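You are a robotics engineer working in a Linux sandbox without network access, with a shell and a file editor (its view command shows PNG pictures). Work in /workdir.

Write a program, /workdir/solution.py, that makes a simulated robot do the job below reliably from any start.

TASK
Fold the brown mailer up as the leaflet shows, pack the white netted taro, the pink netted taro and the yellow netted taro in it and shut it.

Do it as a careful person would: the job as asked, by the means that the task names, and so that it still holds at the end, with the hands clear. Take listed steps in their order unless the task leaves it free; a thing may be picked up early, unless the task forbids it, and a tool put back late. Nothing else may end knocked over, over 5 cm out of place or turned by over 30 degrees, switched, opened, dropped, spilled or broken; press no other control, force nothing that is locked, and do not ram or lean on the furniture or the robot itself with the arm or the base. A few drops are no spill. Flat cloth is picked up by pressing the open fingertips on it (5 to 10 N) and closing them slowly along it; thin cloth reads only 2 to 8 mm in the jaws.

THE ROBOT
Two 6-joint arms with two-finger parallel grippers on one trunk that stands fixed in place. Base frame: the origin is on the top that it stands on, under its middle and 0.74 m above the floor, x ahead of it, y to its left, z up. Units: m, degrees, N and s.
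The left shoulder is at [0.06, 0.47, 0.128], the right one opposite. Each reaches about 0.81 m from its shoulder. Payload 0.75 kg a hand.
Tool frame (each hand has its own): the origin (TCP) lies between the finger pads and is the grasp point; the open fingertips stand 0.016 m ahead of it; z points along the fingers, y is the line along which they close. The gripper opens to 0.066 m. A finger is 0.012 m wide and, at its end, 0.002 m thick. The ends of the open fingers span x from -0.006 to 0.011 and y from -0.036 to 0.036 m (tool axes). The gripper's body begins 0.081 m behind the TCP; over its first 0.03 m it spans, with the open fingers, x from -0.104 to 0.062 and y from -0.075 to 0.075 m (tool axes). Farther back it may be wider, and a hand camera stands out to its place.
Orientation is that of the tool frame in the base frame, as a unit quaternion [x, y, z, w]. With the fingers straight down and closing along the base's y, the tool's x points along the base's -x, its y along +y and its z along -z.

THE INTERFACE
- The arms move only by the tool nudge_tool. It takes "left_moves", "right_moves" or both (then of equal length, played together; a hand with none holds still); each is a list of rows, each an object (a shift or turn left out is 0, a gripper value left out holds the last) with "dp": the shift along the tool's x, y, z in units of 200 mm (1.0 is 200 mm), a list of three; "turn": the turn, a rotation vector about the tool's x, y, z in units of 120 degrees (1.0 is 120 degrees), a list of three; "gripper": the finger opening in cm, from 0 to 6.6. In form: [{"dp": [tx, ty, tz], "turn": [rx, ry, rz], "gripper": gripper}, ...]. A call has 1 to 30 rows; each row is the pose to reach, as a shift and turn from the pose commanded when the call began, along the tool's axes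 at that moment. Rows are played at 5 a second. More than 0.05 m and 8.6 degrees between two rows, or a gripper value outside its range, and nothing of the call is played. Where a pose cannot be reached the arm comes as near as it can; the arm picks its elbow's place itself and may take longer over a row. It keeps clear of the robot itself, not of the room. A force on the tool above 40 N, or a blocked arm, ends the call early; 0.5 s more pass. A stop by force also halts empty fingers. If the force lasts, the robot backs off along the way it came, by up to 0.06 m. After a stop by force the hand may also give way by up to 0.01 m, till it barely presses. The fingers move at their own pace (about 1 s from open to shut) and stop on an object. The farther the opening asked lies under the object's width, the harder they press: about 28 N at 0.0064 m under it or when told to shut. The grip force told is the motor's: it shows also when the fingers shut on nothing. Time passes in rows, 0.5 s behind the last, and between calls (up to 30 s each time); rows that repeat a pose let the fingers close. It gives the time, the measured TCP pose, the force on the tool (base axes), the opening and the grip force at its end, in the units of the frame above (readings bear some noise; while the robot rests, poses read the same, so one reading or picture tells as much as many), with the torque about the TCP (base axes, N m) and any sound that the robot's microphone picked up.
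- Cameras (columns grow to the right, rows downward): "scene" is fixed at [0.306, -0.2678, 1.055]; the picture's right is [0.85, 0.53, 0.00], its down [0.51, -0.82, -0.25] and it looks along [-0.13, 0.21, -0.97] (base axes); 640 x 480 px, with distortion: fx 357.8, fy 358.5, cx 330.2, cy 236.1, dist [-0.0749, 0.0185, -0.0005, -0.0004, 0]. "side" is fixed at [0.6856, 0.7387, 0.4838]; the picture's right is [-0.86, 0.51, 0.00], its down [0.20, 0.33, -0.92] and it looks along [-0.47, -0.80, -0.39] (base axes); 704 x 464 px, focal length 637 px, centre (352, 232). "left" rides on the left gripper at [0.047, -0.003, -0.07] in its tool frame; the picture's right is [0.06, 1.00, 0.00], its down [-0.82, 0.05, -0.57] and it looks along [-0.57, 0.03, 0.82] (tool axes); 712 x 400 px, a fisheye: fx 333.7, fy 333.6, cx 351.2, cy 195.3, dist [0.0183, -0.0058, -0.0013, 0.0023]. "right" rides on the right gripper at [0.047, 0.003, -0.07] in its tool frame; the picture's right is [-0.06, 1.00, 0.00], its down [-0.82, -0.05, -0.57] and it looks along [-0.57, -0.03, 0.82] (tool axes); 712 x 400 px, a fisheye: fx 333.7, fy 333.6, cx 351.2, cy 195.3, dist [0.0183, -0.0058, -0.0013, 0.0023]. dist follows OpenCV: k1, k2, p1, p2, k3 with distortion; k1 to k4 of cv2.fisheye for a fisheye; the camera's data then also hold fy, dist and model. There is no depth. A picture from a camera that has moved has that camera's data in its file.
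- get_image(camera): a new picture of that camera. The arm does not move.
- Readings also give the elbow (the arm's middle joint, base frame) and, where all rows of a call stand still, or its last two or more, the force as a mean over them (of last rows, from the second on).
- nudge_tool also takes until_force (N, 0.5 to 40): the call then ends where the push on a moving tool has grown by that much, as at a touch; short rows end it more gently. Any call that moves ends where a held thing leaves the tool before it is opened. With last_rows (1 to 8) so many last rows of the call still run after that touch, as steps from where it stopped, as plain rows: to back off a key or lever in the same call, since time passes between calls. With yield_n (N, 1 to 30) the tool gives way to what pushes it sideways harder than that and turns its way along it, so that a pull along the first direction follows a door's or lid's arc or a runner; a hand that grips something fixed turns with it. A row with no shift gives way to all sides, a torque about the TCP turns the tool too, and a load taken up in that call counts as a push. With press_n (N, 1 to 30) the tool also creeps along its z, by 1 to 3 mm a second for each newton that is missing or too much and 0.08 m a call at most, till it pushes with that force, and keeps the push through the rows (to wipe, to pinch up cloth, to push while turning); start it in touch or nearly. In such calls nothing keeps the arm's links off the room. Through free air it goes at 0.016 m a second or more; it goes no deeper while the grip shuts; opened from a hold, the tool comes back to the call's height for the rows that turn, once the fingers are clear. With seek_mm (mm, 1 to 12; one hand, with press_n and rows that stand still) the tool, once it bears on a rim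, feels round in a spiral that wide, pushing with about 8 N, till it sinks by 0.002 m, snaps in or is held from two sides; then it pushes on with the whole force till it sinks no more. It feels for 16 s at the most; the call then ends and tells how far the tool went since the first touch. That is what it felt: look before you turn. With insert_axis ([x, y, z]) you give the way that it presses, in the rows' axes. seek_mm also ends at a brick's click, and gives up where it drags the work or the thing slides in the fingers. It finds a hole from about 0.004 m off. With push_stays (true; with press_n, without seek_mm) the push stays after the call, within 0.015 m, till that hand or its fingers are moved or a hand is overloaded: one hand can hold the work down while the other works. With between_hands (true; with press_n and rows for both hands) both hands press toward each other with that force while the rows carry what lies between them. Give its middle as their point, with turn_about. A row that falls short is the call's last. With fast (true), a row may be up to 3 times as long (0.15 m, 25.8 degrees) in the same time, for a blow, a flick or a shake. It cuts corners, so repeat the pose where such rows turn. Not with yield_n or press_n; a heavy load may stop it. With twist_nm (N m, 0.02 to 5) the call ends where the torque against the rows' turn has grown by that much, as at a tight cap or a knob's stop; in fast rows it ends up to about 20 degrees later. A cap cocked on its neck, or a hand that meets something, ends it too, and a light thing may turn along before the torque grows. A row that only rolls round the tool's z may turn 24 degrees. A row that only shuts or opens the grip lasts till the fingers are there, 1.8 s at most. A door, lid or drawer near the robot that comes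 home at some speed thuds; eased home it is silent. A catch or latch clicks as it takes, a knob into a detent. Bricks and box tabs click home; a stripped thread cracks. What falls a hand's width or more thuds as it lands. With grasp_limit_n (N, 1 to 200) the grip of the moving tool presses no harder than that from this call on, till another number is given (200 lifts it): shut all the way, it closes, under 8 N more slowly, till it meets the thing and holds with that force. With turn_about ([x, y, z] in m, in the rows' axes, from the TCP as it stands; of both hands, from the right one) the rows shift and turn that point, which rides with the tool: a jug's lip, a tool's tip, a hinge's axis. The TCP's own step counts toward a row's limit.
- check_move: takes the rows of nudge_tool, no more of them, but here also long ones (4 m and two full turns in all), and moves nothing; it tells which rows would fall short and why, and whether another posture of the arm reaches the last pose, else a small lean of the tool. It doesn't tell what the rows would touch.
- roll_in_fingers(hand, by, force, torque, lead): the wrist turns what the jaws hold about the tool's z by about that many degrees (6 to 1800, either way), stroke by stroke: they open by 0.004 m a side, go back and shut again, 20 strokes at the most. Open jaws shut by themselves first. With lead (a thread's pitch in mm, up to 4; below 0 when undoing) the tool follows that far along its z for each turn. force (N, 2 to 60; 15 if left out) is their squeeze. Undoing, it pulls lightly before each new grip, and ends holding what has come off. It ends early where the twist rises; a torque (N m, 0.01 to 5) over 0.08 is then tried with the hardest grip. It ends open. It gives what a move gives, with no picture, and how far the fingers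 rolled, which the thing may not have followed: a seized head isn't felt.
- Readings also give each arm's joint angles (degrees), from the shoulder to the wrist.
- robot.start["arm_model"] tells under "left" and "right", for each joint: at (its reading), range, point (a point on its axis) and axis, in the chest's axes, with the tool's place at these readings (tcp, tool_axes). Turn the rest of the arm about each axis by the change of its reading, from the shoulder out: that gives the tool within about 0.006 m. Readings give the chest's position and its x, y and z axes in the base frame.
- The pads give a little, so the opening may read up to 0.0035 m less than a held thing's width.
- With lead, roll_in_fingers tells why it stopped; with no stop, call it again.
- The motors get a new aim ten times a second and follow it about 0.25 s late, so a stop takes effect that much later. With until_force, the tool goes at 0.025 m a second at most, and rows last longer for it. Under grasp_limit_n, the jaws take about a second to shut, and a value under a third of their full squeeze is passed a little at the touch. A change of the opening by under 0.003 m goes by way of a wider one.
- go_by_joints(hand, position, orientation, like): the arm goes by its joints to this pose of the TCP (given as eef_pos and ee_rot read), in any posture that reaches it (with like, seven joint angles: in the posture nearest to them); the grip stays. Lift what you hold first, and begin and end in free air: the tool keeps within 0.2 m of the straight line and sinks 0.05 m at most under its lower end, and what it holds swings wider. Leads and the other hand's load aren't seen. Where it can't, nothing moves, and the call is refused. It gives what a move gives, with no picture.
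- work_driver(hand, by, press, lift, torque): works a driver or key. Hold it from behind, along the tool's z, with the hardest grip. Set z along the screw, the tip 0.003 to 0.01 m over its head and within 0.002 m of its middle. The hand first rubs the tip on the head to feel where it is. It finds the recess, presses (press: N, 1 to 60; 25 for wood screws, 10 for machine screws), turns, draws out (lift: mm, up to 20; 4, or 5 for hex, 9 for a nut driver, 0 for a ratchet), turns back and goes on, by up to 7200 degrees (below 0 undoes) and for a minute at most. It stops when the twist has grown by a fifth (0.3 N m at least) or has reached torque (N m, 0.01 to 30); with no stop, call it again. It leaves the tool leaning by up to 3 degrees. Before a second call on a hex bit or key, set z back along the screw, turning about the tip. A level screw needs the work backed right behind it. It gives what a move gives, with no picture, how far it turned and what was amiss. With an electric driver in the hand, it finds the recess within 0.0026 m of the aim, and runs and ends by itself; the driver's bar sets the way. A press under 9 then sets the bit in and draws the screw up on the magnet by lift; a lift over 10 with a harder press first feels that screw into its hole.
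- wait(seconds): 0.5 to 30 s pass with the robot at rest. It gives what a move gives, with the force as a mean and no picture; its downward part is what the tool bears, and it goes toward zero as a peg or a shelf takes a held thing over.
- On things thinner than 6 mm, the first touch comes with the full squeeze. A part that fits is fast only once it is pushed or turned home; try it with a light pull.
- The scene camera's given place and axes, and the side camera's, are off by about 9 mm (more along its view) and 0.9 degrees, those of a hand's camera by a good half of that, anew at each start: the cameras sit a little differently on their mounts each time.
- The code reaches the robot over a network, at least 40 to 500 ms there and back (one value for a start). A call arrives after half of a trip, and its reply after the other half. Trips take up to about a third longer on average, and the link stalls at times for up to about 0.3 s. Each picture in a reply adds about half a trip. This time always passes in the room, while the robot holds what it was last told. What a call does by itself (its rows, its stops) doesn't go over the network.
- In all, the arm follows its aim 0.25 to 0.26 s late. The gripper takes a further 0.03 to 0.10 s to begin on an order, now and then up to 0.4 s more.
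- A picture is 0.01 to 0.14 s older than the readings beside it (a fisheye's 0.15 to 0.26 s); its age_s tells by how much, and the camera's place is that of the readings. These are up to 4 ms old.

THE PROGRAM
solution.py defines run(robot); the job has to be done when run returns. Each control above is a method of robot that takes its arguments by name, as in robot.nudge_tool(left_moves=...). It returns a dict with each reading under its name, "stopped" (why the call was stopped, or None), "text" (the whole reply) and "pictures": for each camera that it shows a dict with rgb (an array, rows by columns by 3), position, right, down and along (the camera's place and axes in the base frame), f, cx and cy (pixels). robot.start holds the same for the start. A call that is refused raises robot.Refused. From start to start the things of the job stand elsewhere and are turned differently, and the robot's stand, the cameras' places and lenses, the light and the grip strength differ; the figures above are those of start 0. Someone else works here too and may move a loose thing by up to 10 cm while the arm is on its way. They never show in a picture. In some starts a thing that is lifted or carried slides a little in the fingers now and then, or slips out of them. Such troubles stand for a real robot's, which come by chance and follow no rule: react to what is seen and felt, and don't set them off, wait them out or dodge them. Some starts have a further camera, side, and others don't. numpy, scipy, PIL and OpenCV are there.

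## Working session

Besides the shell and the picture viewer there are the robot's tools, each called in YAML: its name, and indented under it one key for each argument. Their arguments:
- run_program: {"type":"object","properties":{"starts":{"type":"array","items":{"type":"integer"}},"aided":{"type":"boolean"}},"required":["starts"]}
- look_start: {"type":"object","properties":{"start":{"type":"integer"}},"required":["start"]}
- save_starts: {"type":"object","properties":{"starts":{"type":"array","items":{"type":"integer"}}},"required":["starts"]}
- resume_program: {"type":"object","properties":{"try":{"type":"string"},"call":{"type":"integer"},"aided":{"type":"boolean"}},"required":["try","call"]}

Start 0 reads:
clock: 0.0
left_eef_pos: [0.3471, 0.0595, 0.2023]
left_ee_rot: [0.003, 1.0, 0.009, -0.007]
left_ft_force: [-0.5, -0.2, 0.0]
left_wrist_torque: [0.0, 0.01, 0.02]
left_opening: 0.0659
left_gripper_force: 0.0
left_joint angles: [55.0, 32.1, 0.0, 47.9, 0.1, 101.3, 54.5]
left_elbow: [0.1823, 0.298, 0.35]
right_eef_pos: [0.3711, -0.297, 0.239]
right_ee_rot: [-0.003, 1.0, -0.005, -0.009]
right_ft_force: [0.0, -0.1, -0.9]
right_wrist_torque: [-0.01, -0.02, 0.02]
right_opening: 0.066
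right_gripper_force: 0.1
right_joint angles: [29.1, 0.2, 0.0, 87.7, 0.0, 93.3, 28.8]
right_elbow: [0.112, -0.441, 0.4282]
chest position: [-0.0001, 0.0, 0.128]
chest axes: [[1.0, 0.0, 0.0], [0.0, 1.0, 0.0], [0.0, 0.0, 1.0]]
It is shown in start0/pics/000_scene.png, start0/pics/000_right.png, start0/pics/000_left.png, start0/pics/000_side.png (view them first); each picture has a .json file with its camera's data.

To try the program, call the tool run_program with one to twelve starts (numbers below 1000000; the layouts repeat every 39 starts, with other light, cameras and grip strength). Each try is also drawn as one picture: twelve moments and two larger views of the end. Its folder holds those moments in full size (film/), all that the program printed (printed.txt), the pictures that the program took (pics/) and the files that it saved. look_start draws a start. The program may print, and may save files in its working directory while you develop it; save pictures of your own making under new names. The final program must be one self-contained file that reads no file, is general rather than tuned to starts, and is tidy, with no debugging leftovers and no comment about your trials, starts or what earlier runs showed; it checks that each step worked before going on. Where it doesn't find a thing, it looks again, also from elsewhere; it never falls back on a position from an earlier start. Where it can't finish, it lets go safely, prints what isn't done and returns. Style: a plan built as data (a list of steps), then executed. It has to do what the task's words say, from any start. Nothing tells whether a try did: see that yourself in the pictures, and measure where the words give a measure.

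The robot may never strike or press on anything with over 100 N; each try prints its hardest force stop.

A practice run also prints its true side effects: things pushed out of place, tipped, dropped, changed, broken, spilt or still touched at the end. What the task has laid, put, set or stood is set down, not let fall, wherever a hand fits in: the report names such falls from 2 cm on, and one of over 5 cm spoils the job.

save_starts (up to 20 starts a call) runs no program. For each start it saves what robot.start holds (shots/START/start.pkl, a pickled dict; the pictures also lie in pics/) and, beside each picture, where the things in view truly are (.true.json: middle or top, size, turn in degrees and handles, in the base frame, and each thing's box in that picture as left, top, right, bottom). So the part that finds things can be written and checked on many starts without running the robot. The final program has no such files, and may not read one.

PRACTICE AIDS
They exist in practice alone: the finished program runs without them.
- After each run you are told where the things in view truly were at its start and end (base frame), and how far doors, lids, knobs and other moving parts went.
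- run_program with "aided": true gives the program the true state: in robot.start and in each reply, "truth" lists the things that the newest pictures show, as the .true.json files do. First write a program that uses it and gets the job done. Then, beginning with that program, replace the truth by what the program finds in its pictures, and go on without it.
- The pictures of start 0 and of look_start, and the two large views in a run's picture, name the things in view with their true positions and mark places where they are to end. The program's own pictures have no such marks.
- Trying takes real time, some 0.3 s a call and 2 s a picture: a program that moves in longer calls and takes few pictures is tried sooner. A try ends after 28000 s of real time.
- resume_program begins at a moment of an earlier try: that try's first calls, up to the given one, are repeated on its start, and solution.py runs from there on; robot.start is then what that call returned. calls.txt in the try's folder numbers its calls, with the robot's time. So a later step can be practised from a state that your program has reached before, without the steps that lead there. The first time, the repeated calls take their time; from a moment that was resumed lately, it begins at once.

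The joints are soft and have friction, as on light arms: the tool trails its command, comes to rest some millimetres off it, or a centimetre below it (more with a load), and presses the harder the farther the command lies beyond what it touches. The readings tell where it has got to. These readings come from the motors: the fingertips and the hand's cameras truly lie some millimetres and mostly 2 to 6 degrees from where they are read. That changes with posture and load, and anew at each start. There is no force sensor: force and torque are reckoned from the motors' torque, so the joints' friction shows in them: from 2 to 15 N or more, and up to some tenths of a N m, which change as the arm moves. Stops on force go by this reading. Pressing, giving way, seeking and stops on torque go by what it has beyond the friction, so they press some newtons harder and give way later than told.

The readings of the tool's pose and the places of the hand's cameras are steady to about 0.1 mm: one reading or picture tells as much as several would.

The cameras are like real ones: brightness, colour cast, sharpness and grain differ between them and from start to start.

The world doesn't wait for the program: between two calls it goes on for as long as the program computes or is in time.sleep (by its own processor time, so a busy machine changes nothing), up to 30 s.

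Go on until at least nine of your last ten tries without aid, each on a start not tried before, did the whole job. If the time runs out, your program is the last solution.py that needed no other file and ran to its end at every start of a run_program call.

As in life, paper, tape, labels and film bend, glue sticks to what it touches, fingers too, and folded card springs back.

```bash
cd /workdir; ls -laR . | head -50; for f in start0/pics/*.json; do echo $f; cat $f; echo; done; nproc; free -g; python3 -V
```

```text
.:
total 16
drwxr-xr-x  4 agent agent 4096 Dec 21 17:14 .
drwxr-xr-x 22 root  root  4096 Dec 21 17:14 ..
drwxr-xr-x  2 agent agent 4096 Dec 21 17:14 pics
drwxr-xr-x  3 agent agent 4096 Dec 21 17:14 start0

./pics:
total 8
drwxr-xr-x 2 agent agent 4096 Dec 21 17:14 .
drwxr-xr-x 4 agent agent 4096 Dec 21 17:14 ..

./start0:
total 12
drwxr-xr-x 3 agent agent 4096 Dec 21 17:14 .
drwxr-xr-x 4 agent agent 4096 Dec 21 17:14 ..
drwxr-xr-x 2 agent agent 4096 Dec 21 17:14 pics

./start0/pics:
total 1508
drwxr-xr-x 2 agent agent   4096 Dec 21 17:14 .
drwxr-xr-x 3 agent agent   4096 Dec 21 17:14 ..
-rw-r--r-- 1 agent agent    275 Jan  1  1970 000_left.json
-rw-r--r-- 1 agent agent 327351 Jan  1  1970 000_left.png
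-rw-r--r-- 1 agent agent    277 Jan  1  1970 000_right.json
-rw-r--r-- 1 agent agent 331426 Jan  1  1970 000_right.png
-rw-r--r-- 1 agent agent    276 Jan  1  1970 000_scene.json
-rw-r--r-- 1 agent agent 417144 Jan  1  1970 000_scene.png
-rw-r--r-- 1 agent agent    196 Jan  1  1970 000_side.json
-rw-r--r-- 1 agent agent 438935 Jan  1  1970 000_side.png
start0/pics/000_left.json
{"position": [0.3003, 0.0556, 0.2736], "right": [-0.0519, 0.9985, 0.0189], "down": [0.8249, 0.0322, 0.5643], "along": [0.5628, 0.0449, -0.8253], "f": 333.7, "cx": 351.2, "cy": 195.3, "fy": 333.6, "dist": [0.0183, -0.0058, -0.0013, 0.0023], "model": "fisheye", "age_s": 0.205}
start0/pics/000_right.json
{"position": [0.3247, -0.2933, 0.3101], "right": [0.0549, 0.9984, -0.0115], "down": [0.8268, -0.039, 0.5612], "along": [0.5599, -0.0403, -0.8276], "f": 333.7, "cx": 351.2, "cy": 195.3, "fy": 333.6, "dist": [0.0183, -0.0058, -0.0013, 0.0023], "model": "fisheye", "age_s": 0.202}
start0/pics/000_scene.json
{"position": [0.306, -0.2678, 1.055], "right": [0.8477, 0.5304, 0.0], "down": [0.5133, -0.8204, -0.2518], "along": [-0.1336, 0.2135, -0.9678], "f": 357.8, "cx": 330.2, "cy": 236.1, "fy": 358.5, "dist": [-0.0749, 0.0185, -0.0005, -0.0004, 0], "model": "radial", "age_s": 0.054}
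start0/pics/000_side.json
{"position": [0.6856, 0.7387, 0.4838], "right": [-0.8623, 0.5065, 0.0], "down": [0.195, 0.332, -0.9229], "along": [-0.4674, -0.7958, -0.3851], "f": 637.4, "cx": 352.0, "cy": 232.0, "age_s": 0.082}
2
               total        used        free      shared  buff/cache   available
Mem:               3           0           3           0           0           3
Swap:              0           0           0
Python 3.13.15
```

View /workdir/start0/pics/000_scene.png

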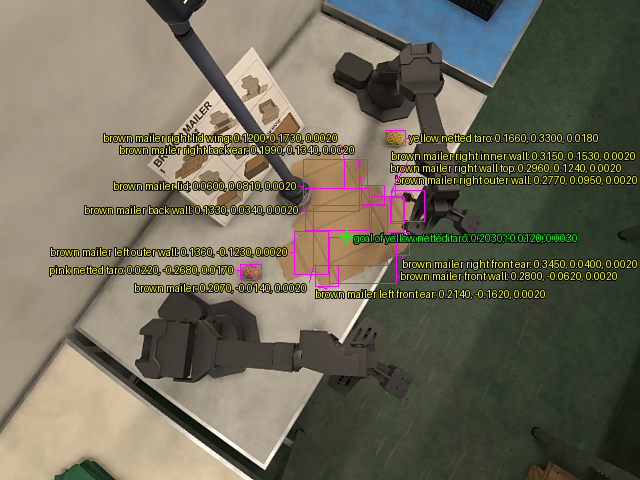

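View /workdir/start0/pics/000_right.png

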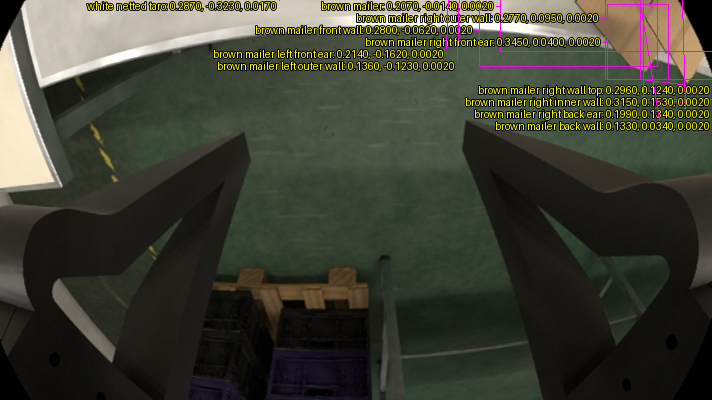

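View /workdir/start0/pics/000_left.png

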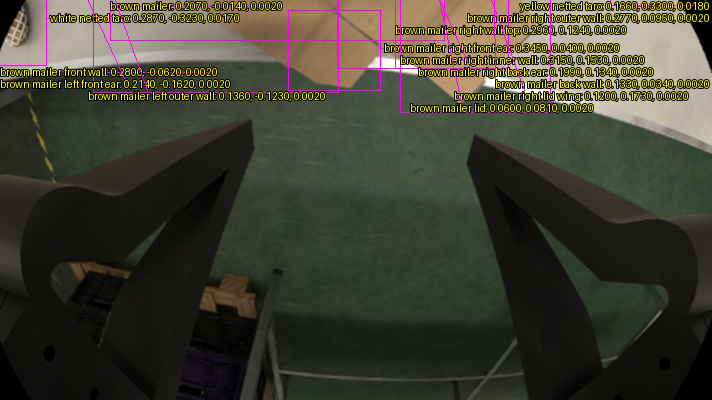

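View /workdir/start0/pics/000_side.png

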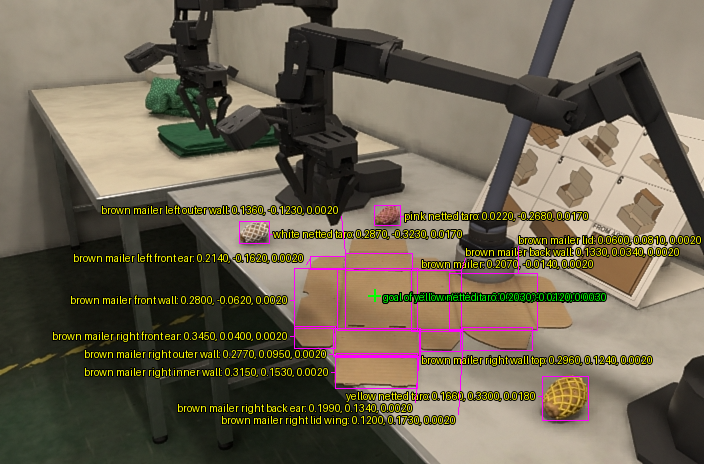

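save_starts:
  starts: [0,1,2,3,4,5,6,7,8,9,10,11,12,13,14,15,16,17,18,19]

```text
shots/0: start.pkl, pics/000_scene.true.json, pics/000_right.true.json, pics/000_left.true.json, pics/000_side.true.json
shots/1: start.pkl, pics/000_scene.true.json, pics/000_right.true.json, pics/000_left.true.json, pics/000_side.true.json
shots/2: start.pkl, pics/000_scene.true.json, pics/000_right.true.json, pics/000_left.true.json, pics/000_side.true.json
shots/3: start.pkl, pics/000_scene.true.json, pics/000_right.true.json, pics/000_left.true.json, pics/000_side.true.json
shots/4: start.pkl, pics/000_scene.true.json, pics/000_right.true.json, pics/000_left.true.json, pics/000_side.true.json
shots/5: start.pkl, pics/000_scene.true.json, pics/000_right.true.json, pics/000_left.true.json, pics/000_side.true.json
shots/6: start.pkl, pics/000_scene.true.json, pics/000_right.true.json, pics/000_left.true.json, pics/000_side.true.json
shots/7: start.pkl, pics/000_scene.true.json, pics/000_right.true.json, pics/000_left.true.json, pics/000_side.true.json
shots/8: start.pkl, pics/000_scene.true.json, pics/000_right.true.json, pics/000_left.true.json, pics/000_side.true.json
shots/9: start.pkl, pics/000_scene.true.json, pics/000_right.true.json, pics/000_left.true.json, pics/000_side.true.json
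shots/10: start.pkl, pics/000_scene.true.json, pics/000_right.true.json, pics/000_left.true.json, pics/000_side.true.json
shots/11: start.pkl, pics/000_scene.true.json, pics/000_right.true.json, pics/000_left.true.json, pics/000_side.true.json
shots/12: start.pkl, pics/000_scene.true.json, pics/000_right.true.json, pics/000_left.true.json, pics/000_side.true.json
shots/13: start.pkl, pics/000_scene.true.json, pics/000_right.true.json, pics/000_left.true.json, pics/000_side.true.json
shots/14: start.pkl, pics/000_scene.true.json, pics/000_right.true.json, pics/000_left.true.json, pics/000_side.true.json
shots/15: start.pkl, pics/000_scene.true.json, pics/000_right.true.json, pics/000_left.true.json, pics/000_side.true.json
shots/16: start.pkl, pics/000_scene.true.json, pics/000_right.true.json, pics/000_left.true.json, pics/000_side.true.json
shots/17: start.pkl, pics/000_scene.true.json, pics/000_right.true.json, pics/000_left.true.json, pics/000_side.true.json
shots/18: start.pkl, pics/000_scene.true.json, pics/000_right.true.json, pics/000_left.true.json, pics/000_side.true.json
shots/19: start.pkl, pics/000_scene.true.json, pics/000_right.true.json, pics/000_left.true.json, pics/000_side.true.json
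```

```bash
cd /workdir; ls -R shots | head -30; ls pics | head; pip list 2>/dev/null
```

```text
shots:
0
1
10
11
12
13
14
15
16
17
18
19
2
3
4
5
6
7
8
9

shots/0:
pics
start.pkl

shots/0/pics:
000_left.json
000_left.png
000_left.true.json
```

```bash
cd /workdir; cat shots/0/pics/000_scene.true.json; echo; python3 -c "
import pickle
d=pickle.load(open('shots/0/start.pkl','rb'))
for k,v in d.items():
    if k=='pictures':
        for c,p in v.items(): print(c,{a:(b if a!='rgb' else b.shape) for a,b in p.items()})
    else: print(k,':',v)
"; python3 -c "
import numpy,scipy,cv2,PIL;print(numpy.__version__,scipy.__version__,cv2.__version__,PIL.__version__)
import importlib
for m in ['matplotlib','mujoco','torch','sklearn','numba','skimage']:
    try: importlib.import_module(m); print(m,'ok')
    except Exception as e: print(m,'no')
"; which gcc g++ cc
```

```text
{"time_s": 0.0, "things": [{"name": "brown mailer", "centre": [0.207, -0.014, 0.002], "size": [0.196, 0.113, 0.003], "yaw": 57.0, "tilt": 0, "foot_top_z": [0.0, 0.003], "box": [313, 205, 387, 265]}, {"name": "white netted taro", "centre": [0.287, -0.323, 0.017], "size": [0.06, 0.04, 0.035], "yaw": 180.0, "tilt": 19, "foot_top_z": [-0.011, 0.045]}, {"name": "brown mailer inside", "top": [0.203, -0.012, 0.003], "size": [0.152, 0.086], "yaw": 57.0}, {"name": "pink netted taro", "centre": [0.022, -0.268, 0.017], "size": [0.061, 0.042, 0.037], "yaw": -167.0, "tilt": 17, "foot_top_z": [-0.01, 0.044], "box": [240, 264, 261, 279]}, {"name": "yellow netted taro", "centre": [0.166, 0.33, 0.018], "size": [0.066, 0.044, 0.038], "yaw": -168.0, "tilt": 17, "foot_top_z": [-0.011, 0.047], "box": [385, 130, 405, 145]}, {"name": "brown mailer right front ear", "centre": [0.345, 0.04, 0.002], "handles": [[0.352, 0.058, 0.002]],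 "moves": "turns", "axis": [0.84, -0.54, 0.0], "pivot": [0.333, 0.017, 0.002], "now": -0.0, "shut_open": [90.0, 0.0], "box": [387, 232, 409, 255]}, {"name": "brown mailer right outer wall", "centre": [0.277, 0.095, 0.002], "moves": "turns", "axis": [0.84, -0.54, 0.0], "pivot": [0.26, 0.068, 0.002], "now": -0.0, "shut_open": [90.0, 0.0], "box": [371, 196, 403, 237]}, {"name": "brown mailer right wall top", "centre": [0.296, 0.124, 0.002], "moves": "turns", "axis": [0.84, -0.54, 0.0], "pivot": [0.294, 0.121, 0.002], "now": 0.0, "shut_open": [90.0, 0.0], "box": [390, 197, 404, 223]}, {"name": "brown mailer right inner wall", "centre": [0.315, 0.153, 0.002], "handles": [[0.327, 0.173, 0.002]], "moves": "turns", "axis": [0.84, -0.54, 0.0], "pivot": [0.298, 0.127, 0.002], "now": 0.0, "shut_open": [90.0, 0.0], "box": [391, 190, 424, 221]}, {"name": "brown mailer front wall", "centre": [0.28, -0.062, 0.002], "moves": "turns", "axis": [-0.54, -0.84, 0.0], "pivot": [0.254, -0.045, 0.002], "now": 0.0, "shut_open": [90.0, 0.0], "box": [329, 237, 396, 283]}, {"name": "brown mailer right back ear", "centre": [0.199, 0.134, 0.002], "handles": [[0.213, 0.148, 0.002]], "moves": "turns", "axis": [0.84, -0.54, 0.0], "pivot": [0.184, 0.114, 0.002], "now": 0.0, "shut_open": [90.0, 0.0], "box": [361, 185, 384, 204]}, {"name": "brown mailer back wall", "centre": [0.133, 0.034, 0.002], "moves": "turns", "axis": [0.54, 0.84, 0.0], "pivot": [0.159, 0.017, 0.002], "now": -0.0, "shut_open": [90.0, 0.0], "box": [305, 188, 369, 230]}, {"name": "brown mailer left front ear", "centre": [0.214, -0.162, 0.002], "handles": [[0.2, -0.176, 0.002]], "moves": "turns", "axis": [-0.84, 0.54, 0.0], "pivot": [0.23, -0.142, 0.002], "now": -0.0, "shut_open": [90.0, 0.0], "box": [315, 265, 338, 286]}, {"name": "brown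 mailer right lid wing", "centre": [0.12, 0.173, 0.002], "handles": [[0.122, 0.199, 0.002]], "moves": "turns", "axis": [0.84, -0.54, 0.0], "pivot": [0.109, 0.153, 0.002], "now": 0.0, "shut_open": [90.0, 0.0], "box": [344, 159, 367, 188]}, {"name": "brown mailer left outer wall", "centre": [0.136, -0.123, 0.002], "moves": "turns", "axis": [-0.84, 0.54, 0.0], "pivot": [0.153, -0.097, 0.002], "now": -0.0, "shut_open": [90.0, 0.0], "box": [294, 231, 328, 274]}, {"name": "brown mailer lid", "centre": [0.06, 0.081, 0.002], "moves": "turns", "axis": [0.54, 0.84, 0.0], "pivot": [0.106, 0.051, 0.002], "now": -0.0, "shut_open": [90.0, 0.0], "box": [303, 159, 359, 211]}]}
stopped : None
text : clock: 0.0
left_eef_pos: [0.3471, 0.0595, 0.2023]
left_ee_rot: [0.003, 1.0, 0.009, -0.007]
left_ft_force: [-0.5, -0.2, 0.0]
left_wrist_torque: [0.0, 0.01, 0.02]
left_opening: 0.0659
left_gripper_force: 0.0
left_joint angles: [55.0, 32.1, 0.0, 47.9, 0.1, 101.3, 54.5]
left_elbow: [0.1823, 0.298, 0.35]
right_eef_pos: [0.3711, -0.297, 0.239]
right_ee_rot: [-0.003, 1.0, -0.005, -0.009]
right_ft_force: [0.0, -0.1, -0.9]
right_wrist_torque: [-0.01, -0.02, 0.02]
right_opening: 0.066
right_gripper_force: 0.1
right_joint angles: [29.1, 0.2, 0.0, 87.7, 0.0, 93.3, 28.8]
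right_elbow: [0.112, -0.441, 0.4282]
chest position: [-0.0001, 0.0, 0.128]
chest axes: [[1.0, 0.0, 0.0], [0.0, 1.0, 0.0], [0.0, 0.0, 1.0]]
clock : 0.0
left_eef_pos : [0.3471, 0.0595, 0.2023]
left_ee_rot : [0.003, 1.0, 0.009, -0.007]
left_ft_force : [-0.5, -0.2, 0.0]
left_wrist_torque : [0.0, 0.01, 0.02]
left_opening : 0.0659
left_gripper_force : 0.0
left_joint angles : [55.0, 32.1, 0.0, 47.9, 0.1, 101.3, 54.5]
left_elbow : [0.1823, 0.298, 0.35]
right_eef_pos : [0.3711, -0.297, 0.239]
right_ee_rot : [-0.003, 1.0, -0.005, -0.009]
right_ft_force : [0.0, -0.1, -0.9]
right_wrist_torque : [-0.01, -0.02, 0.02]
right_opening : 0.066
right_gripper_force : 0.1
right_joint angles : [29.1, 0.2, 0.0, 87.7, 0.0, 93.3, 28.8]
right_elbow : [0.112, -0.441, 0.4282]
chest position : [-0.0001, 0.0, 0.128]
chest axes : [[1.0, 0.0, 0.0], [0.0, 1.0, 0.0], [0.0, 0.0, 1.0]]
scene {'position': array([ 0.306 , -0.2678,  1.055 ]), 'right': array([0.8477, 0.5304, 0.    ]), 'down': array([ 0.5133, -0.8204, -0.2518]), 'along': array([-0.1336,  0.2135, -0.9678]), 'f': 357.8, 'cx': 330.2, 'cy': 236.1, 'fy': 358.5, 'dist': array([-0.0749,  0.0185, -0.0005, -0.0004,  0.    ]), 'model': 'radial', 'age_s': 0.054, 'rgb': (480, 640, 3)}
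right {'position': array([ 0.3247, -0.2933,  0.3101]), 'right': array([ 0.0549,  0.9984, -0.0115]), 'down': array([ 0.8268, -0.039 ,  0.5612]), 'along': array([ 0.5599, -0.0403, -0.8276]), 'f': 333.7, 'cx': 351.2, 'cy': 195.3, 'fy': 333.6, 'dist': array([ 0.0183, -0.0058, -0.0013,  0.0023]), 'model': 'fisheye', 'age_s': 0.202, 'rgb': (400, 712, 3)}
left {'position': array([0.3003, 0.0556, 0.2736]), 'right': array([-0.0519,  0.9985,  0.0189]), 'down': array([0.8249, 0.0322, 0.5643]), 'along': array([ 0.5628,  0.0449, -0.8253]), 'f': 333.7, 'cx': 351.2, 'cy': 195.3, 'fy': 333.6, 'dist': array([ 0.0183, -0.0058, -0.0013,  0.0023]), 'model': 'fisheye', 'age_s': 0.205, 'rgb': (400, 712, 3)}
side {'position': array([0.6856, 0.7387, 0.4838]), 'right': array([-0.8623,  0.5065,  0.    ]), 'down': array([ 0.195 ,  0.332 , -0.9229]), 'along': array([-0.4674, -0.7958, -0.3851]), 'f': 637.4, 'cx': 352.0, 'cy': 232.0, 'age_s': 0.082, 'rgb': (464, 704, 3)}
arm_model : {'left': {'at': [54.99, 32.14, 0.0, 47.95, 0.12, 101.25, 54.52], 'range': [[-175.0, 175.0], [-104.0, 70.0], [0.0, 0.0], [2.0, 178.0], [-175.0, 175.0], [-105.0, 126.0], [-175.0, 175.0]], 'point': [[0.06, 0.47, -0.048], [0.06, 0.47, 0.0], [0.06, 0.47, 0.0], [0.1805, 0.298, 0.2224], [0.2935, 0.1366, 0.2568], [0.3501, 0.0559, 0.274], [0.3485, 0.0578, 0.1693]], 'axis': [[0.0, 0.0, -1.0], [0.8191, 0.5737, 0.0], [0.0, 0.0, 0.0], [0.8191, 0.5737, 0.0], [-0.5652, 0.8068, -0.1721], [0.8193, 0.5734, -0.0021], [0.0151, -0.018, 0.9997]], 'slides': [False, False, False, False, False, False, False], 'tcp': [0.3471, 0.0595, 0.0743], 'tool_axes': [[-0.9999, 0.0077, 0.0145], [0.0079, 0.9998, 0.0179], [-0.0143, 0.018, -0.9997]]}, 'right': {'at': [29.08, 0.17, 0.0, 87.74, -0.01, 93.33, 28.76], 'range': [[-175.0, 175.0], [-104.0, 70.0], [0.0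, 0.0], [2.0, 178.0], [-175.0, 175.0], [-105.0, 126.0], [-175.0, 175.0]], 'point': [[0.06, -0.47, -0.048], [0.06, -0.47, 0.0], [0.06, -0.47, 0.0], [0.1128, -0.4406, 0.2999], [0.2875, -0.3435, 0.3072], [0.3748, -0.2949, 0.3108], [0.3729, -0.296, 0.2061]], 'axis': [[0.0, 0.0, 1.0], [-0.4861, 0.8739, 0.0], [0.0, 0.0, 0.0], [-0.4861, 0.8739, 0.0], [0.8733, 0.4858, 0.0365], [-0.4861, 0.8739, -0.0002], [-0.0188, -0.0107, -0.9998]], 'slides': [False, False, False, False, False, False, False], 'tcp': [0.3711, -0.297, 0.1111], 'tool_axes': [[-0.9998, -0.0048, 0.0181], [-0.0049, 0.9999, -0.0107], [-0.018, -0.0107, -0.9998]]}}
2.3.5 1.16.1 4.12.0 12.3.0
matplotlib no
mujoco ok
torch no
sklearn no
numba no
skimage nowhich: no gcc in (/usr/local/sbin:/usr/local/bin:/usr/sbin:/usr/bin:/sbin:/bin)
which: no g++ in (/usr/local/sbin:/usr/local/bin:/usr/sbin:/usr/bin:/sbin:/bin)
which: no cc in (/usr/local/sbin:/usr/local/bin:/usr/sbin:/usr/bin:/sbin:/bin)
```

```bash
cd /workdir; mkdir -p v; python3 -c "
import cv2,numpy as np
im=cv2.imread('shots/0/pics/000_scene.png'); cv2.imwrite('v/a.png',cv2.resize(im[20:340,120:480],None,fx=3.5,fy=3.5,interpolation=cv2.INTER_CUBIC))
im=cv2.imread('shots/0/pics/000_side.png'); cv2.imwrite('v/b.png',cv2.resize(im[80:440,220:704],None,fx=3,fy=3,interpolation=cv2.INTER_CUBIC))
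"
```

```text
(no output)
```

View /workdir/v/a.png

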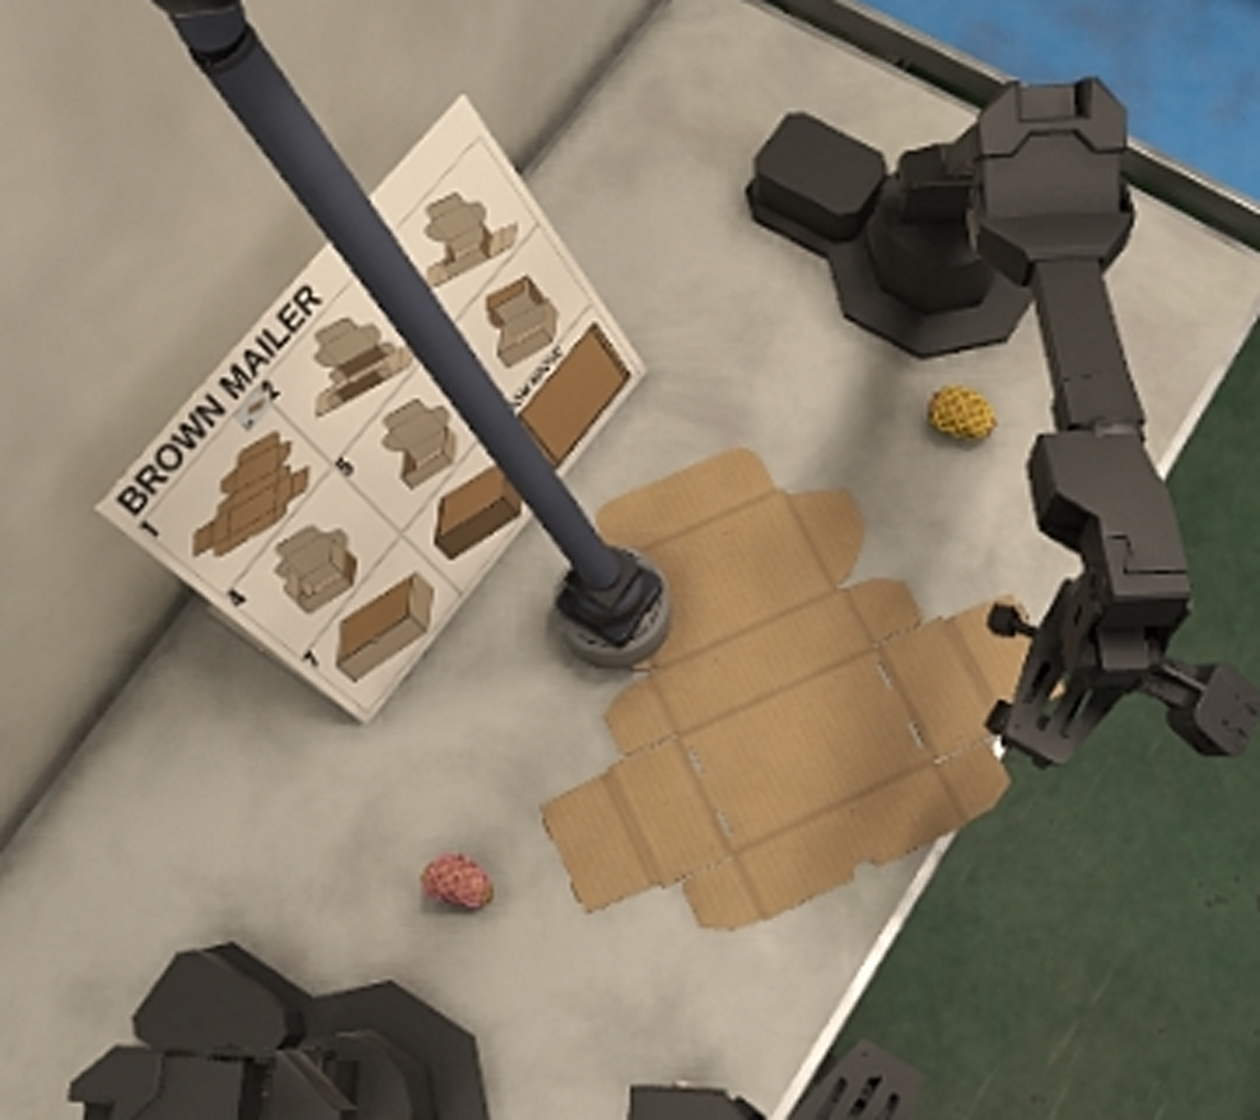

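View /workdir/v/b.png

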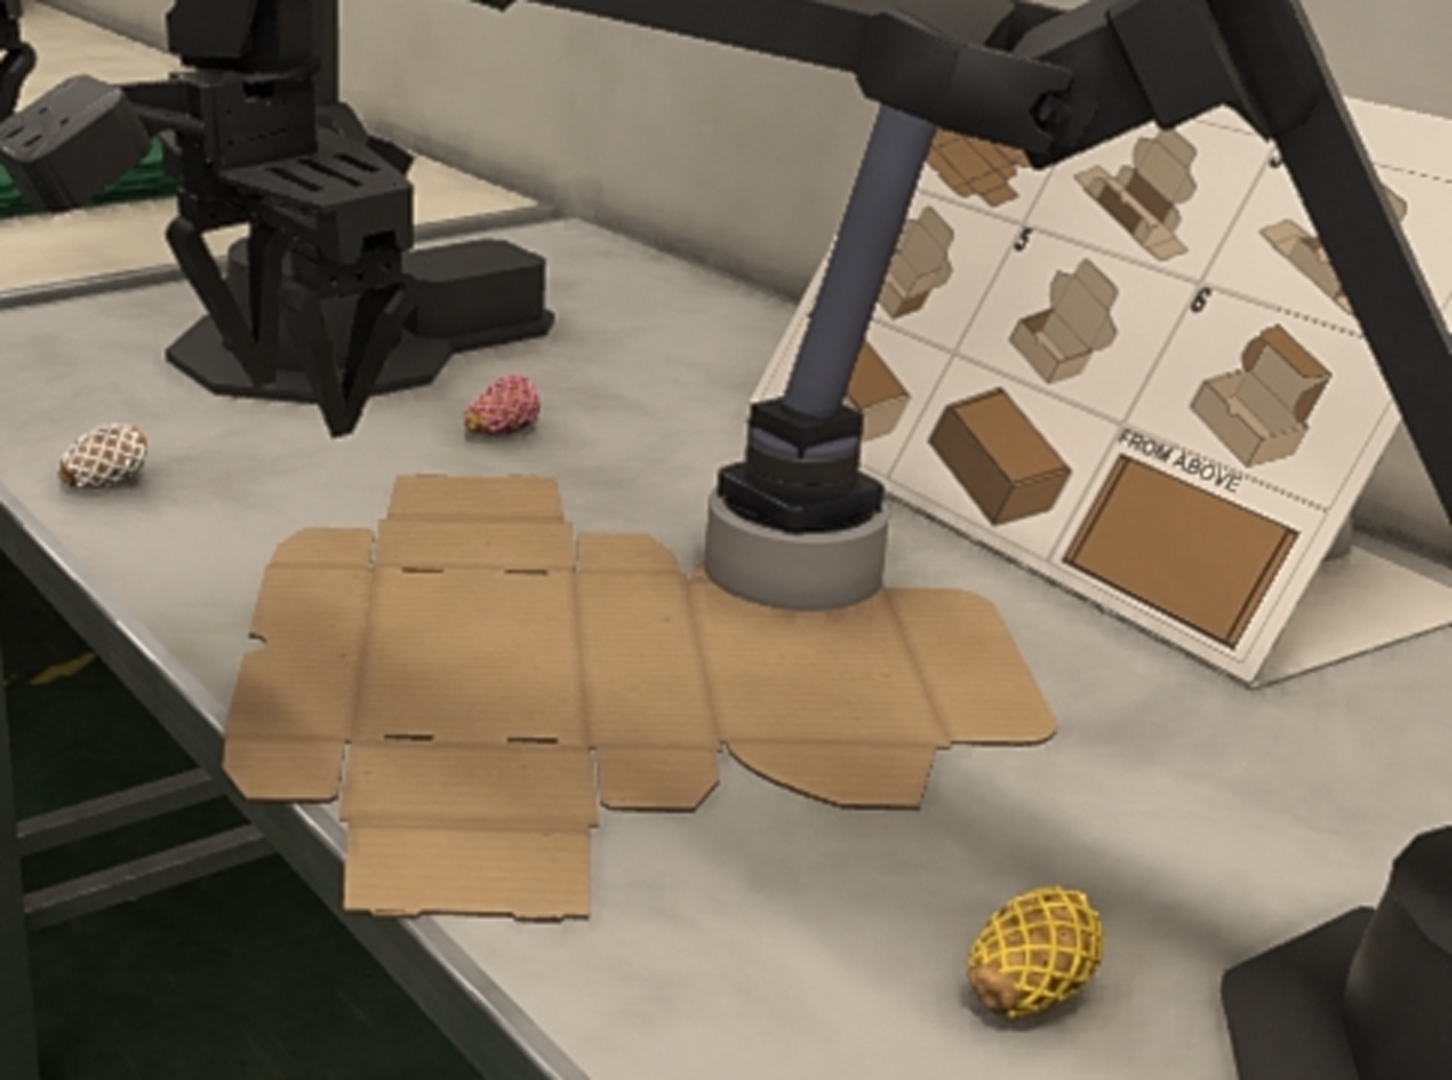

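```bash
cd /workdir; python3 -c "
import cv2,numpy as np,json,pickle
ims=[]
for s in range(20):
    im=cv2.imread(f'shots/{s}/pics/000_scene.png'); cv2.putText(im,str(s),(10,30),0,1,(0,255,255),2); ims.append(im)
for k in range(0,20,6):
    g=ims[k:k+6]
    while len(g)<6: g.append(np.zeros_like(ims[0]))
    cv2.imwrite(f'v/m{k}.png',np.vstack([np.hstack(g[:3]),np.hstack(g[3:])]))
for s in range(20):
    T={}
    for c in ['scene','side','left','right']:
        for t in json.load(open(f'shots/{s}/pics/000_{c}.true.json'))['things']: T[t['name']]=t
    d=pickle.load(open(f'shots/{s}/start.pkl','rb'))
    m=T['brown mailer']
    print(s,m['centre'],m['size'],m['yaw'],T['brown mailer inside']['size'],[ (n[:4],t['centre'][:2],t['yaw']) for n,t in T.items() if 'taro' in n], [n for n in T if 'taro' not in n and 'mailer' not in n], d['chest position'],d['arm_model']['left']['point'][1], d['pictures']['scene']['position'])
"
```

```text
0 [0.207, -0.014, 0.002] [0.196, 0.113, 0.003] 57.0 [0.152, 0.086] [('whit', [0.287, -0.323], 180.0), ('pink', [0.022, -0.268], -167.0), ('yell', [0.166, 0.33], -168.0)] [] [-0.0001, 0.0, 0.128] [0.06, 0.47, 0.0] [ 0.306  -0.2678  1.055 ]
1 [0.25, 0.028, 0.002] [0.196, 0.113, 0.003] 62.0 [0.152, 0.086] [('whit', [0.185, -0.227], 179.0), ('pink', [0.104, -0.348], -179.0), ('yell', [0.266, 0.283], -177.0)] [] [-0.0, 0.0, 0.1279] [0.06, 0.47, 0.0] [ 0.4212 -0.057   1.0404]
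2 [0.255, -0.071, 0.002] [0.196, 0.113, 0.003] 71.0 [0.152, 0.086] [('whit', [0.277, -0.376], 145.0), ('pink', [0.115, -0.26], -153.0), ('yell', [0.217, 0.283], -131.0)] [] [-0.0002, 0.0, 0.1282] [0.06, 0.47, 0.0] [0.51   0.0102 1.0891]
3 [0.204, -0.049, 0.002] [0.196, 0.113, 0.003] 53.0 [0.152, 0.086] [('whit', [0.289, -0.246], 167.0), ('pink', [0.143, -0.3], -159.0), ('yell', [0.292, 0.206], 161.0)] [] [-0.0001, -0.0001, 0.1281] [0.06, 0.47, 0.0] [ 0.3452 -0.0917  1.0283]
4 [0.21, 0.025, 0.002] [0.196, 0.113, 0.003] 97.0 [0.152, 0.086] [('whit', [0.256, -0.27], 152.0), ('pink', [0.02, -0.159], 172.0), ('yell', [0.154, 0.281], -175.0)] [] [0.0, -0.0001, 0.1278] [0.06, 0.47, 0.0] [ 0.3051 -0.0921  1.0452]
5 [0.197, 0.126, 0.002] [0.196, 0.113, 0.003] 83.0 [0.152, 0.086] [('whit', [0.277, -0.214], -166.0), ('pink', [0.12, -0.236], -148.0), ('yell', [0.216, 0.404], 175.0)] [] [0.0, -0.0, 0.1281] [0.06, 0.47, 0.0] [0.3914 0.3104 1.0062]
6 [0.242, -0.009, 0.002] [0.196, 0.113, 0.003] 87.0 [0.152, 0.086] [('whit', [0.17, -0.352], 163.0), ('pink', [0.031, -0.23], 146.0), ('yell', [0.046, 0.275], 176.0)] [] [0.0, 0.0001, 0.1279] [0.06, 0.47, 0.0] [ 0.278  -0.1566  1.0248]
7 [0.194, 0.028, 0.002] [0.196, 0.113, 0.003] 112.0 [0.152, 0.086] [('whit', [0.277, -0.233], 173.0), ('pink', [0.049, -0.259], 152.0), ('yell', [0.284, 0.383], 163.0)] [] [0.0, 0.0002, 0.1279] [0.06, 0.47, 0.0] [ 0.5907 -0.1002  1.3694]
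8 [0.232, -0.049, 0.002] [0.196, 0.113, 0.003] 76.0 [0.152, 0.086] [('whit', [0.268, -0.319], 153.0), ('pink', [0.037, -0.264], -159.0), ('yell', [0.213, 0.312], 157.0)] [] [-0.0001, -0.0001, 0.128] [0.06, 0.47, 0.0] [0.3794 0.2168 1.0167]
9 [0.168, 0.029, 0.002] [0.196, 0.113, 0.003] 116.0 [0.152, 0.086] [('whit', [0.209, -0.334], 139.0), ('pink', [0.057, -0.274], 164.0), ('yell', [0.101, 0.312], 171.0)] [] [0.0, -0.0, 0.1281] [0.06, 0.47, 0.0] [ 0.342 -0.316  0.998]
10 [0.277, 0.01, 0.002] [0.196, 0.113, 0.003] 118.0 [0.152, 0.086] [('whit', [0.263, -0.3], 152.0), ('pink', [0.023, -0.166], 149.0), ('yell', [0.077, 0.286], -137.0)] [] [-0.0002, 0.0001, 0.1281] [0.06, 0.47, 0.0] [ 0.3412 -0.068   1.0286]
11 [0.213, -0.015, 0.002] [0.196, 0.113, 0.003] 58.0 [0.152, 0.086] [('whit', [0.235, -0.293], 170.0), ('pink', [0.287, -0.202], -171.0), ('yell', [0.272, 0.27], -153.0)] [] [-0.0, -0.0001, 0.128] [0.06, 0.47, 0.0] [0.4041 0.2308 0.9834]
12 [0.239, -0.016, 0.002] [0.196, 0.113, 0.003] 103.0 [0.152, 0.086] [('whit', [0.169, -0.199], 155.0), ('pink', [0.015, -0.249], -179.0), ('yell', [0.276, 0.207], -143.0)] [] [-0.0002, -0.0002, 0.128] [0.06, 0.47, 0.0] [0.5102 0.0108 0.9669]
13 [0.301, 0.025, 0.002] [0.196, 0.113, 0.003] 95.0 [0.152, 0.086] [('whit', [0.262, -0.326], 147.0), ('pink', [0.188, -0.163], 149.0), ('yell', [0.182, 0.261], 158.0)] [] [0.0001, -0.0002, 0.128] [0.06, 0.47, 0.0] [ 0.3867 -0.1109  1.0607]
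14 [0.189, 0.074, 0.002] [0.196, 0.113, 0.003] 117.0 [0.152, 0.086] [('whit', [0.245, -0.187], 166.0), ('pink', [0.096, -0.282], -143.0), ('yell', [0.254, 0.291], -167.0)] [] [-0.0, 0.0, 0.1281] [0.06, 0.47, 0.0] [0.6153 0.1249 1.3122]
15 [0.215, 0.012, 0.002] [0.196, 0.113, 0.003] 93.0 [0.152, 0.086] [('whit', [0.263, -0.312], -157.0), ('pink', [0.018, -0.235], 149.0), ('yell', [0.19, 0.263], 172.0)] [] [0.0001, -0.0001, 0.128] [0.06, 0.47, 0.0] [ 0.423  -0.1073  1.0401]
16 [0.17, -0.066, 0.002] [0.196, 0.113, 0.003] 78.0 [0.152, 0.086] [('whit', [0.219, -0.407], 147.0), ('pink', [0.005, -0.288], 165.0), ('yell', [0.016, 0.196], -164.0)] [] [-0.0, 0.0001, 0.128] [0.06, 0.47, 0.0] [ 0.4578 -0.2203  1.0758]
17 [0.193, 0.004, 0.002] [0.196, 0.113, 0.003] 99.0 [0.152, 0.086] [('whit', [0.147, -0.263], 175.0), ('pink', [0.01, -0.256], 169.0), ('yell', [-0.006, 0.243], -168.0)] [] [0.0, 0.0002, 0.128] [0.06, 0.47, 0.0] [ 0.243  -0.1455  1.0391]
18 [0.201, 0.014, 0.002] [0.196, 0.113, 0.003] 106.0 [0.152, 0.086] [('whit', [0.267, -0.258], 139.0), ('pink', [0.109, -0.174], -169.0), ('yell', [0.157, 0.286], 159.0)] [] [-0.0, -0.0, 0.128] [0.06, 0.47, 0.0] [ 0.4378 -0.0391  1.023 ]
19 [0.211, 0.009, 0.002] [0.196, 0.113, 0.003] 110.0 [0.152, 0.086] [('whit', [0.28, -0.223], -164.0), ('pink', [0.005, -0.225], 168.0), ('yell', [0.169, 0.331], -155.0)] [] [-0.0001, 0.0001, 0.1278] [0.06, 0.47, 0.0] [0.4984 0.342  1.3468]
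```

View /workdir/v/m0.png

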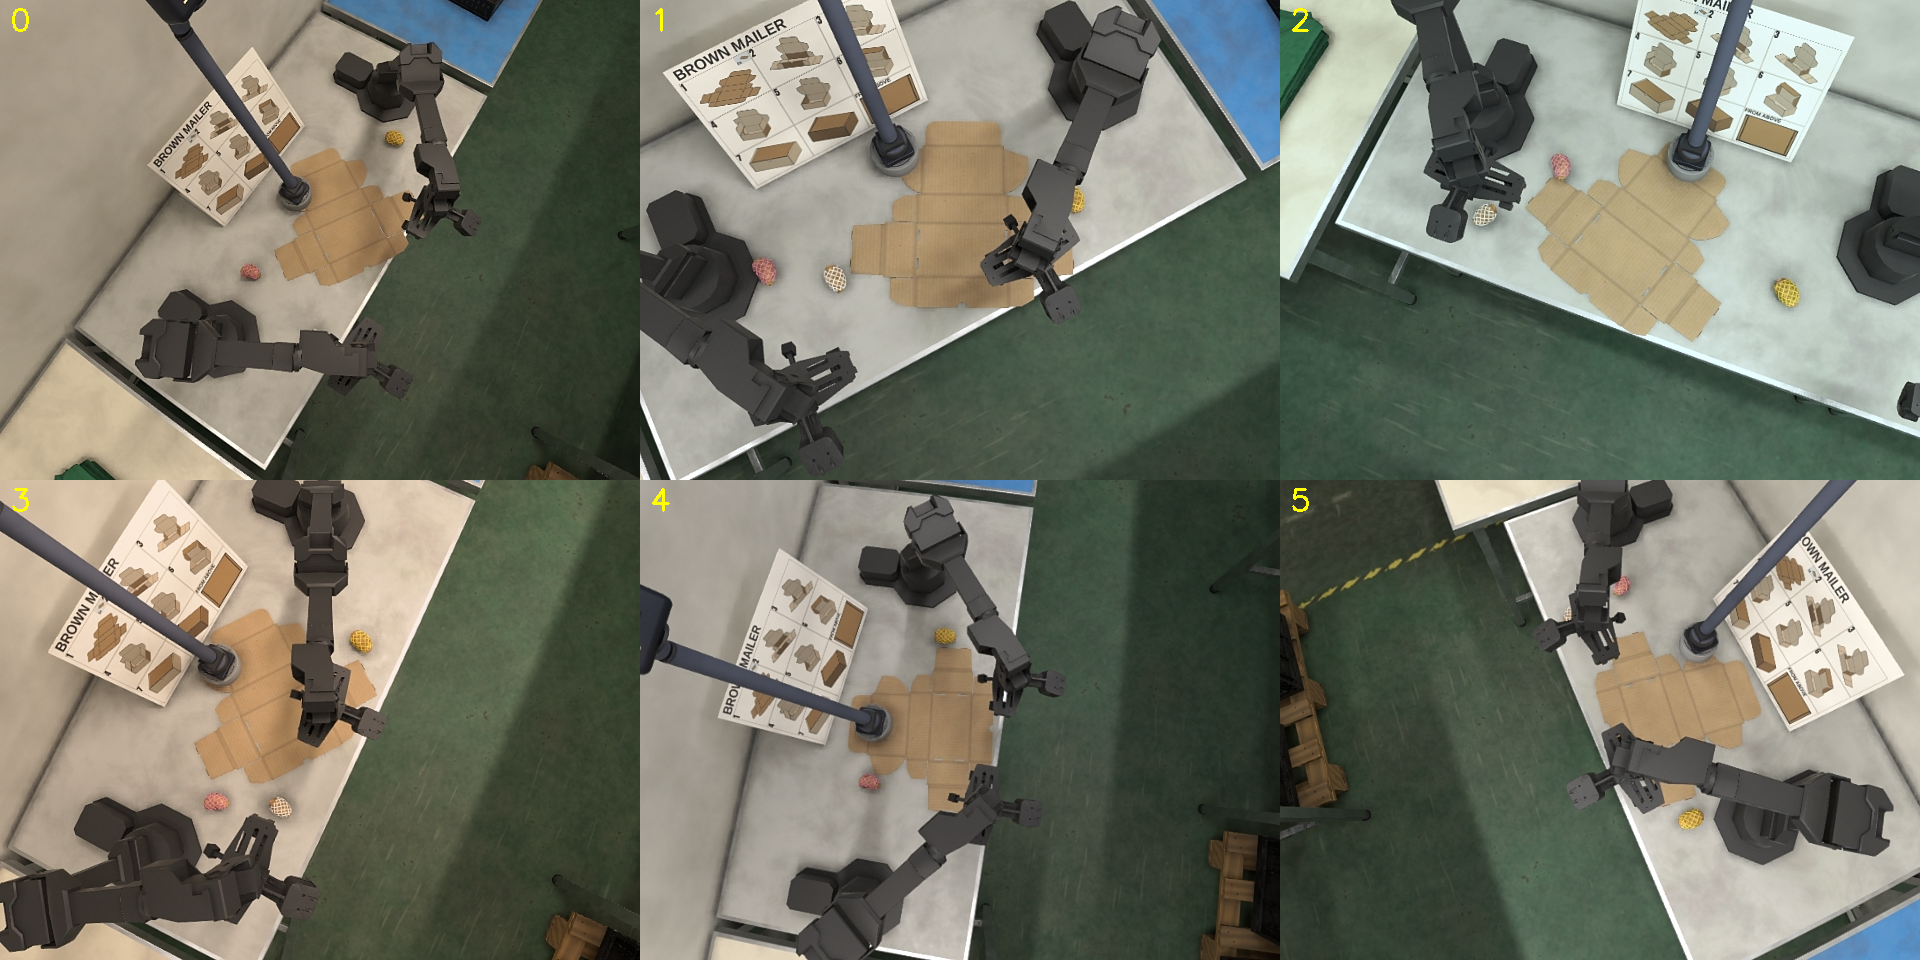

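View /workdir/v/m6.png

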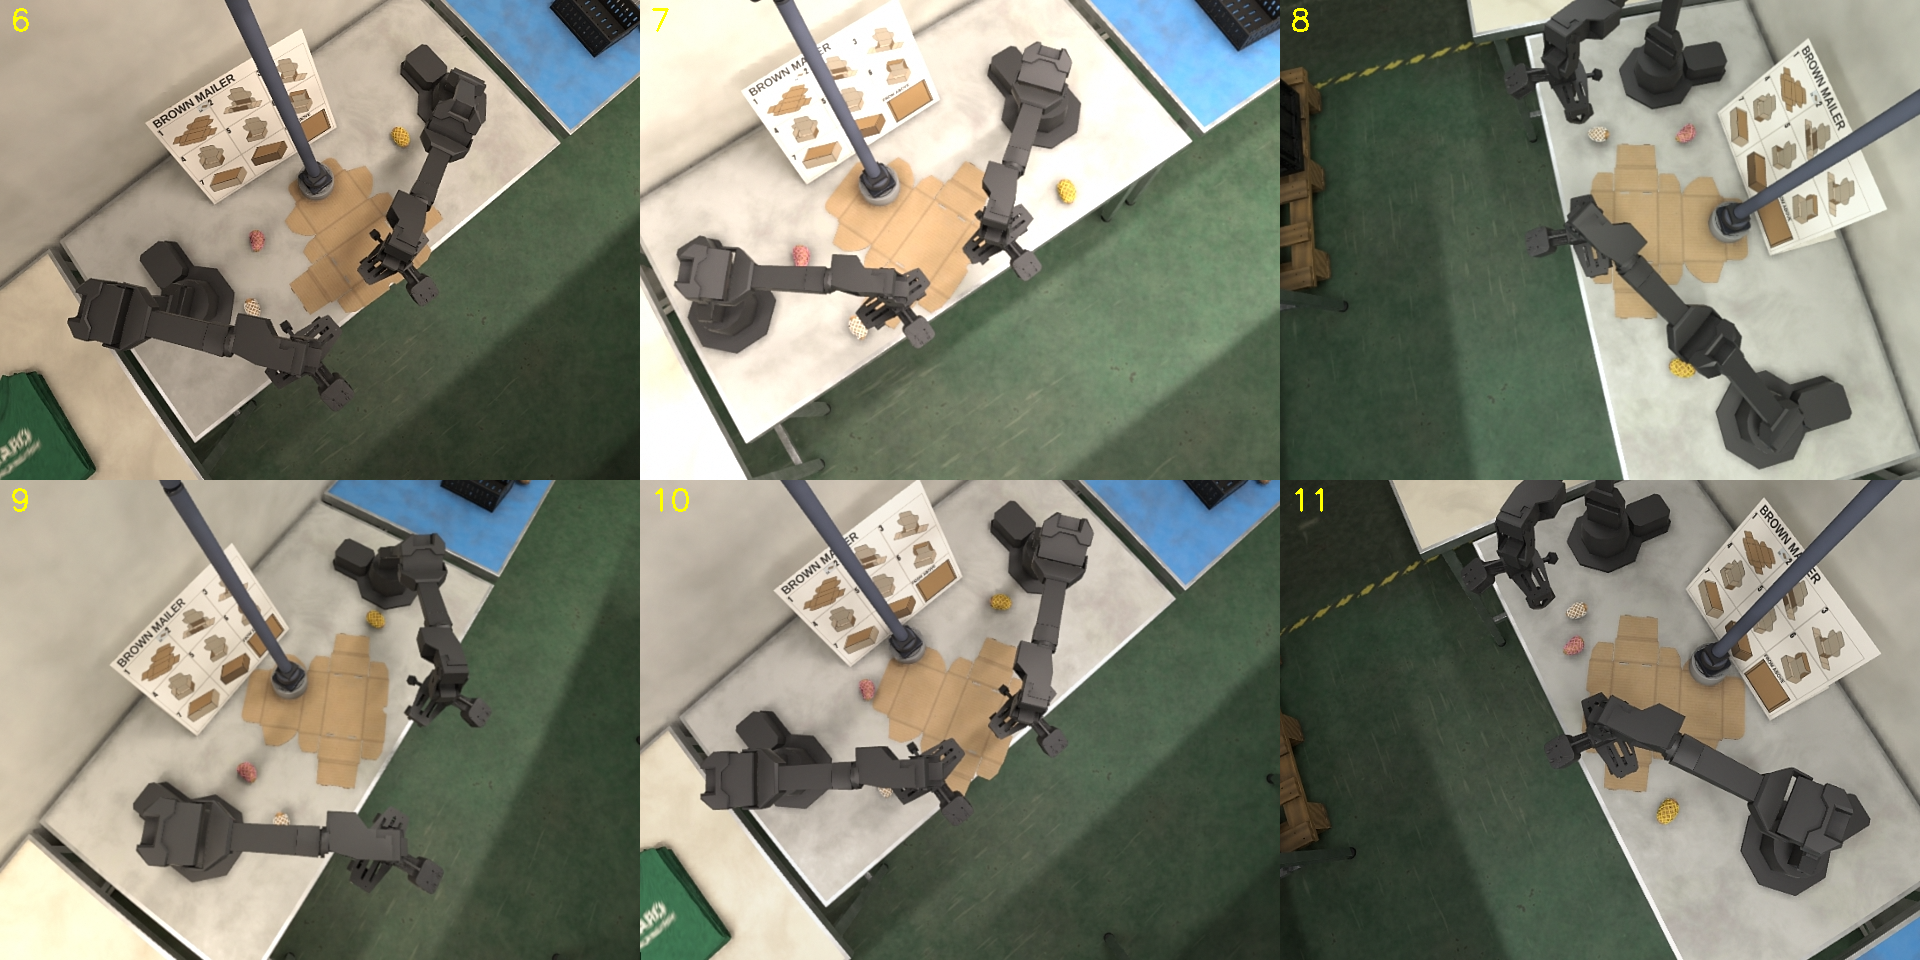

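```bash
cd /workdir; python3 -c "
import cv2,numpy as np,json,pickle
ims=[]
for s in range(20):
    im=cv2.imread(f'shots/{s}/pics/000_side.png'); 
    im=cv2.resize(im,(704,464));cv2.putText(im,str(s),(10,30),0,1,(0,255,255),2); ims.append(im)
for k in range(0,20,6):
    g=ims[k:k+6]
    while len(g)<6: g.append(np.zeros_like(ims[0]))
    cv2.imwrite(f'v/s{k}.png',np.vstack([np.hstack(g[:3]),np.hstack(g[3:])]))
im=cv2.imread('shots/1/pics/000_scene.png'); cv2.imwrite('v/a.png',cv2.resize(im[0:200,10:300],None,fx=5,fy=5,interpolation=cv2.INTER_CUBIC))
"
```

```text
(no output)
```

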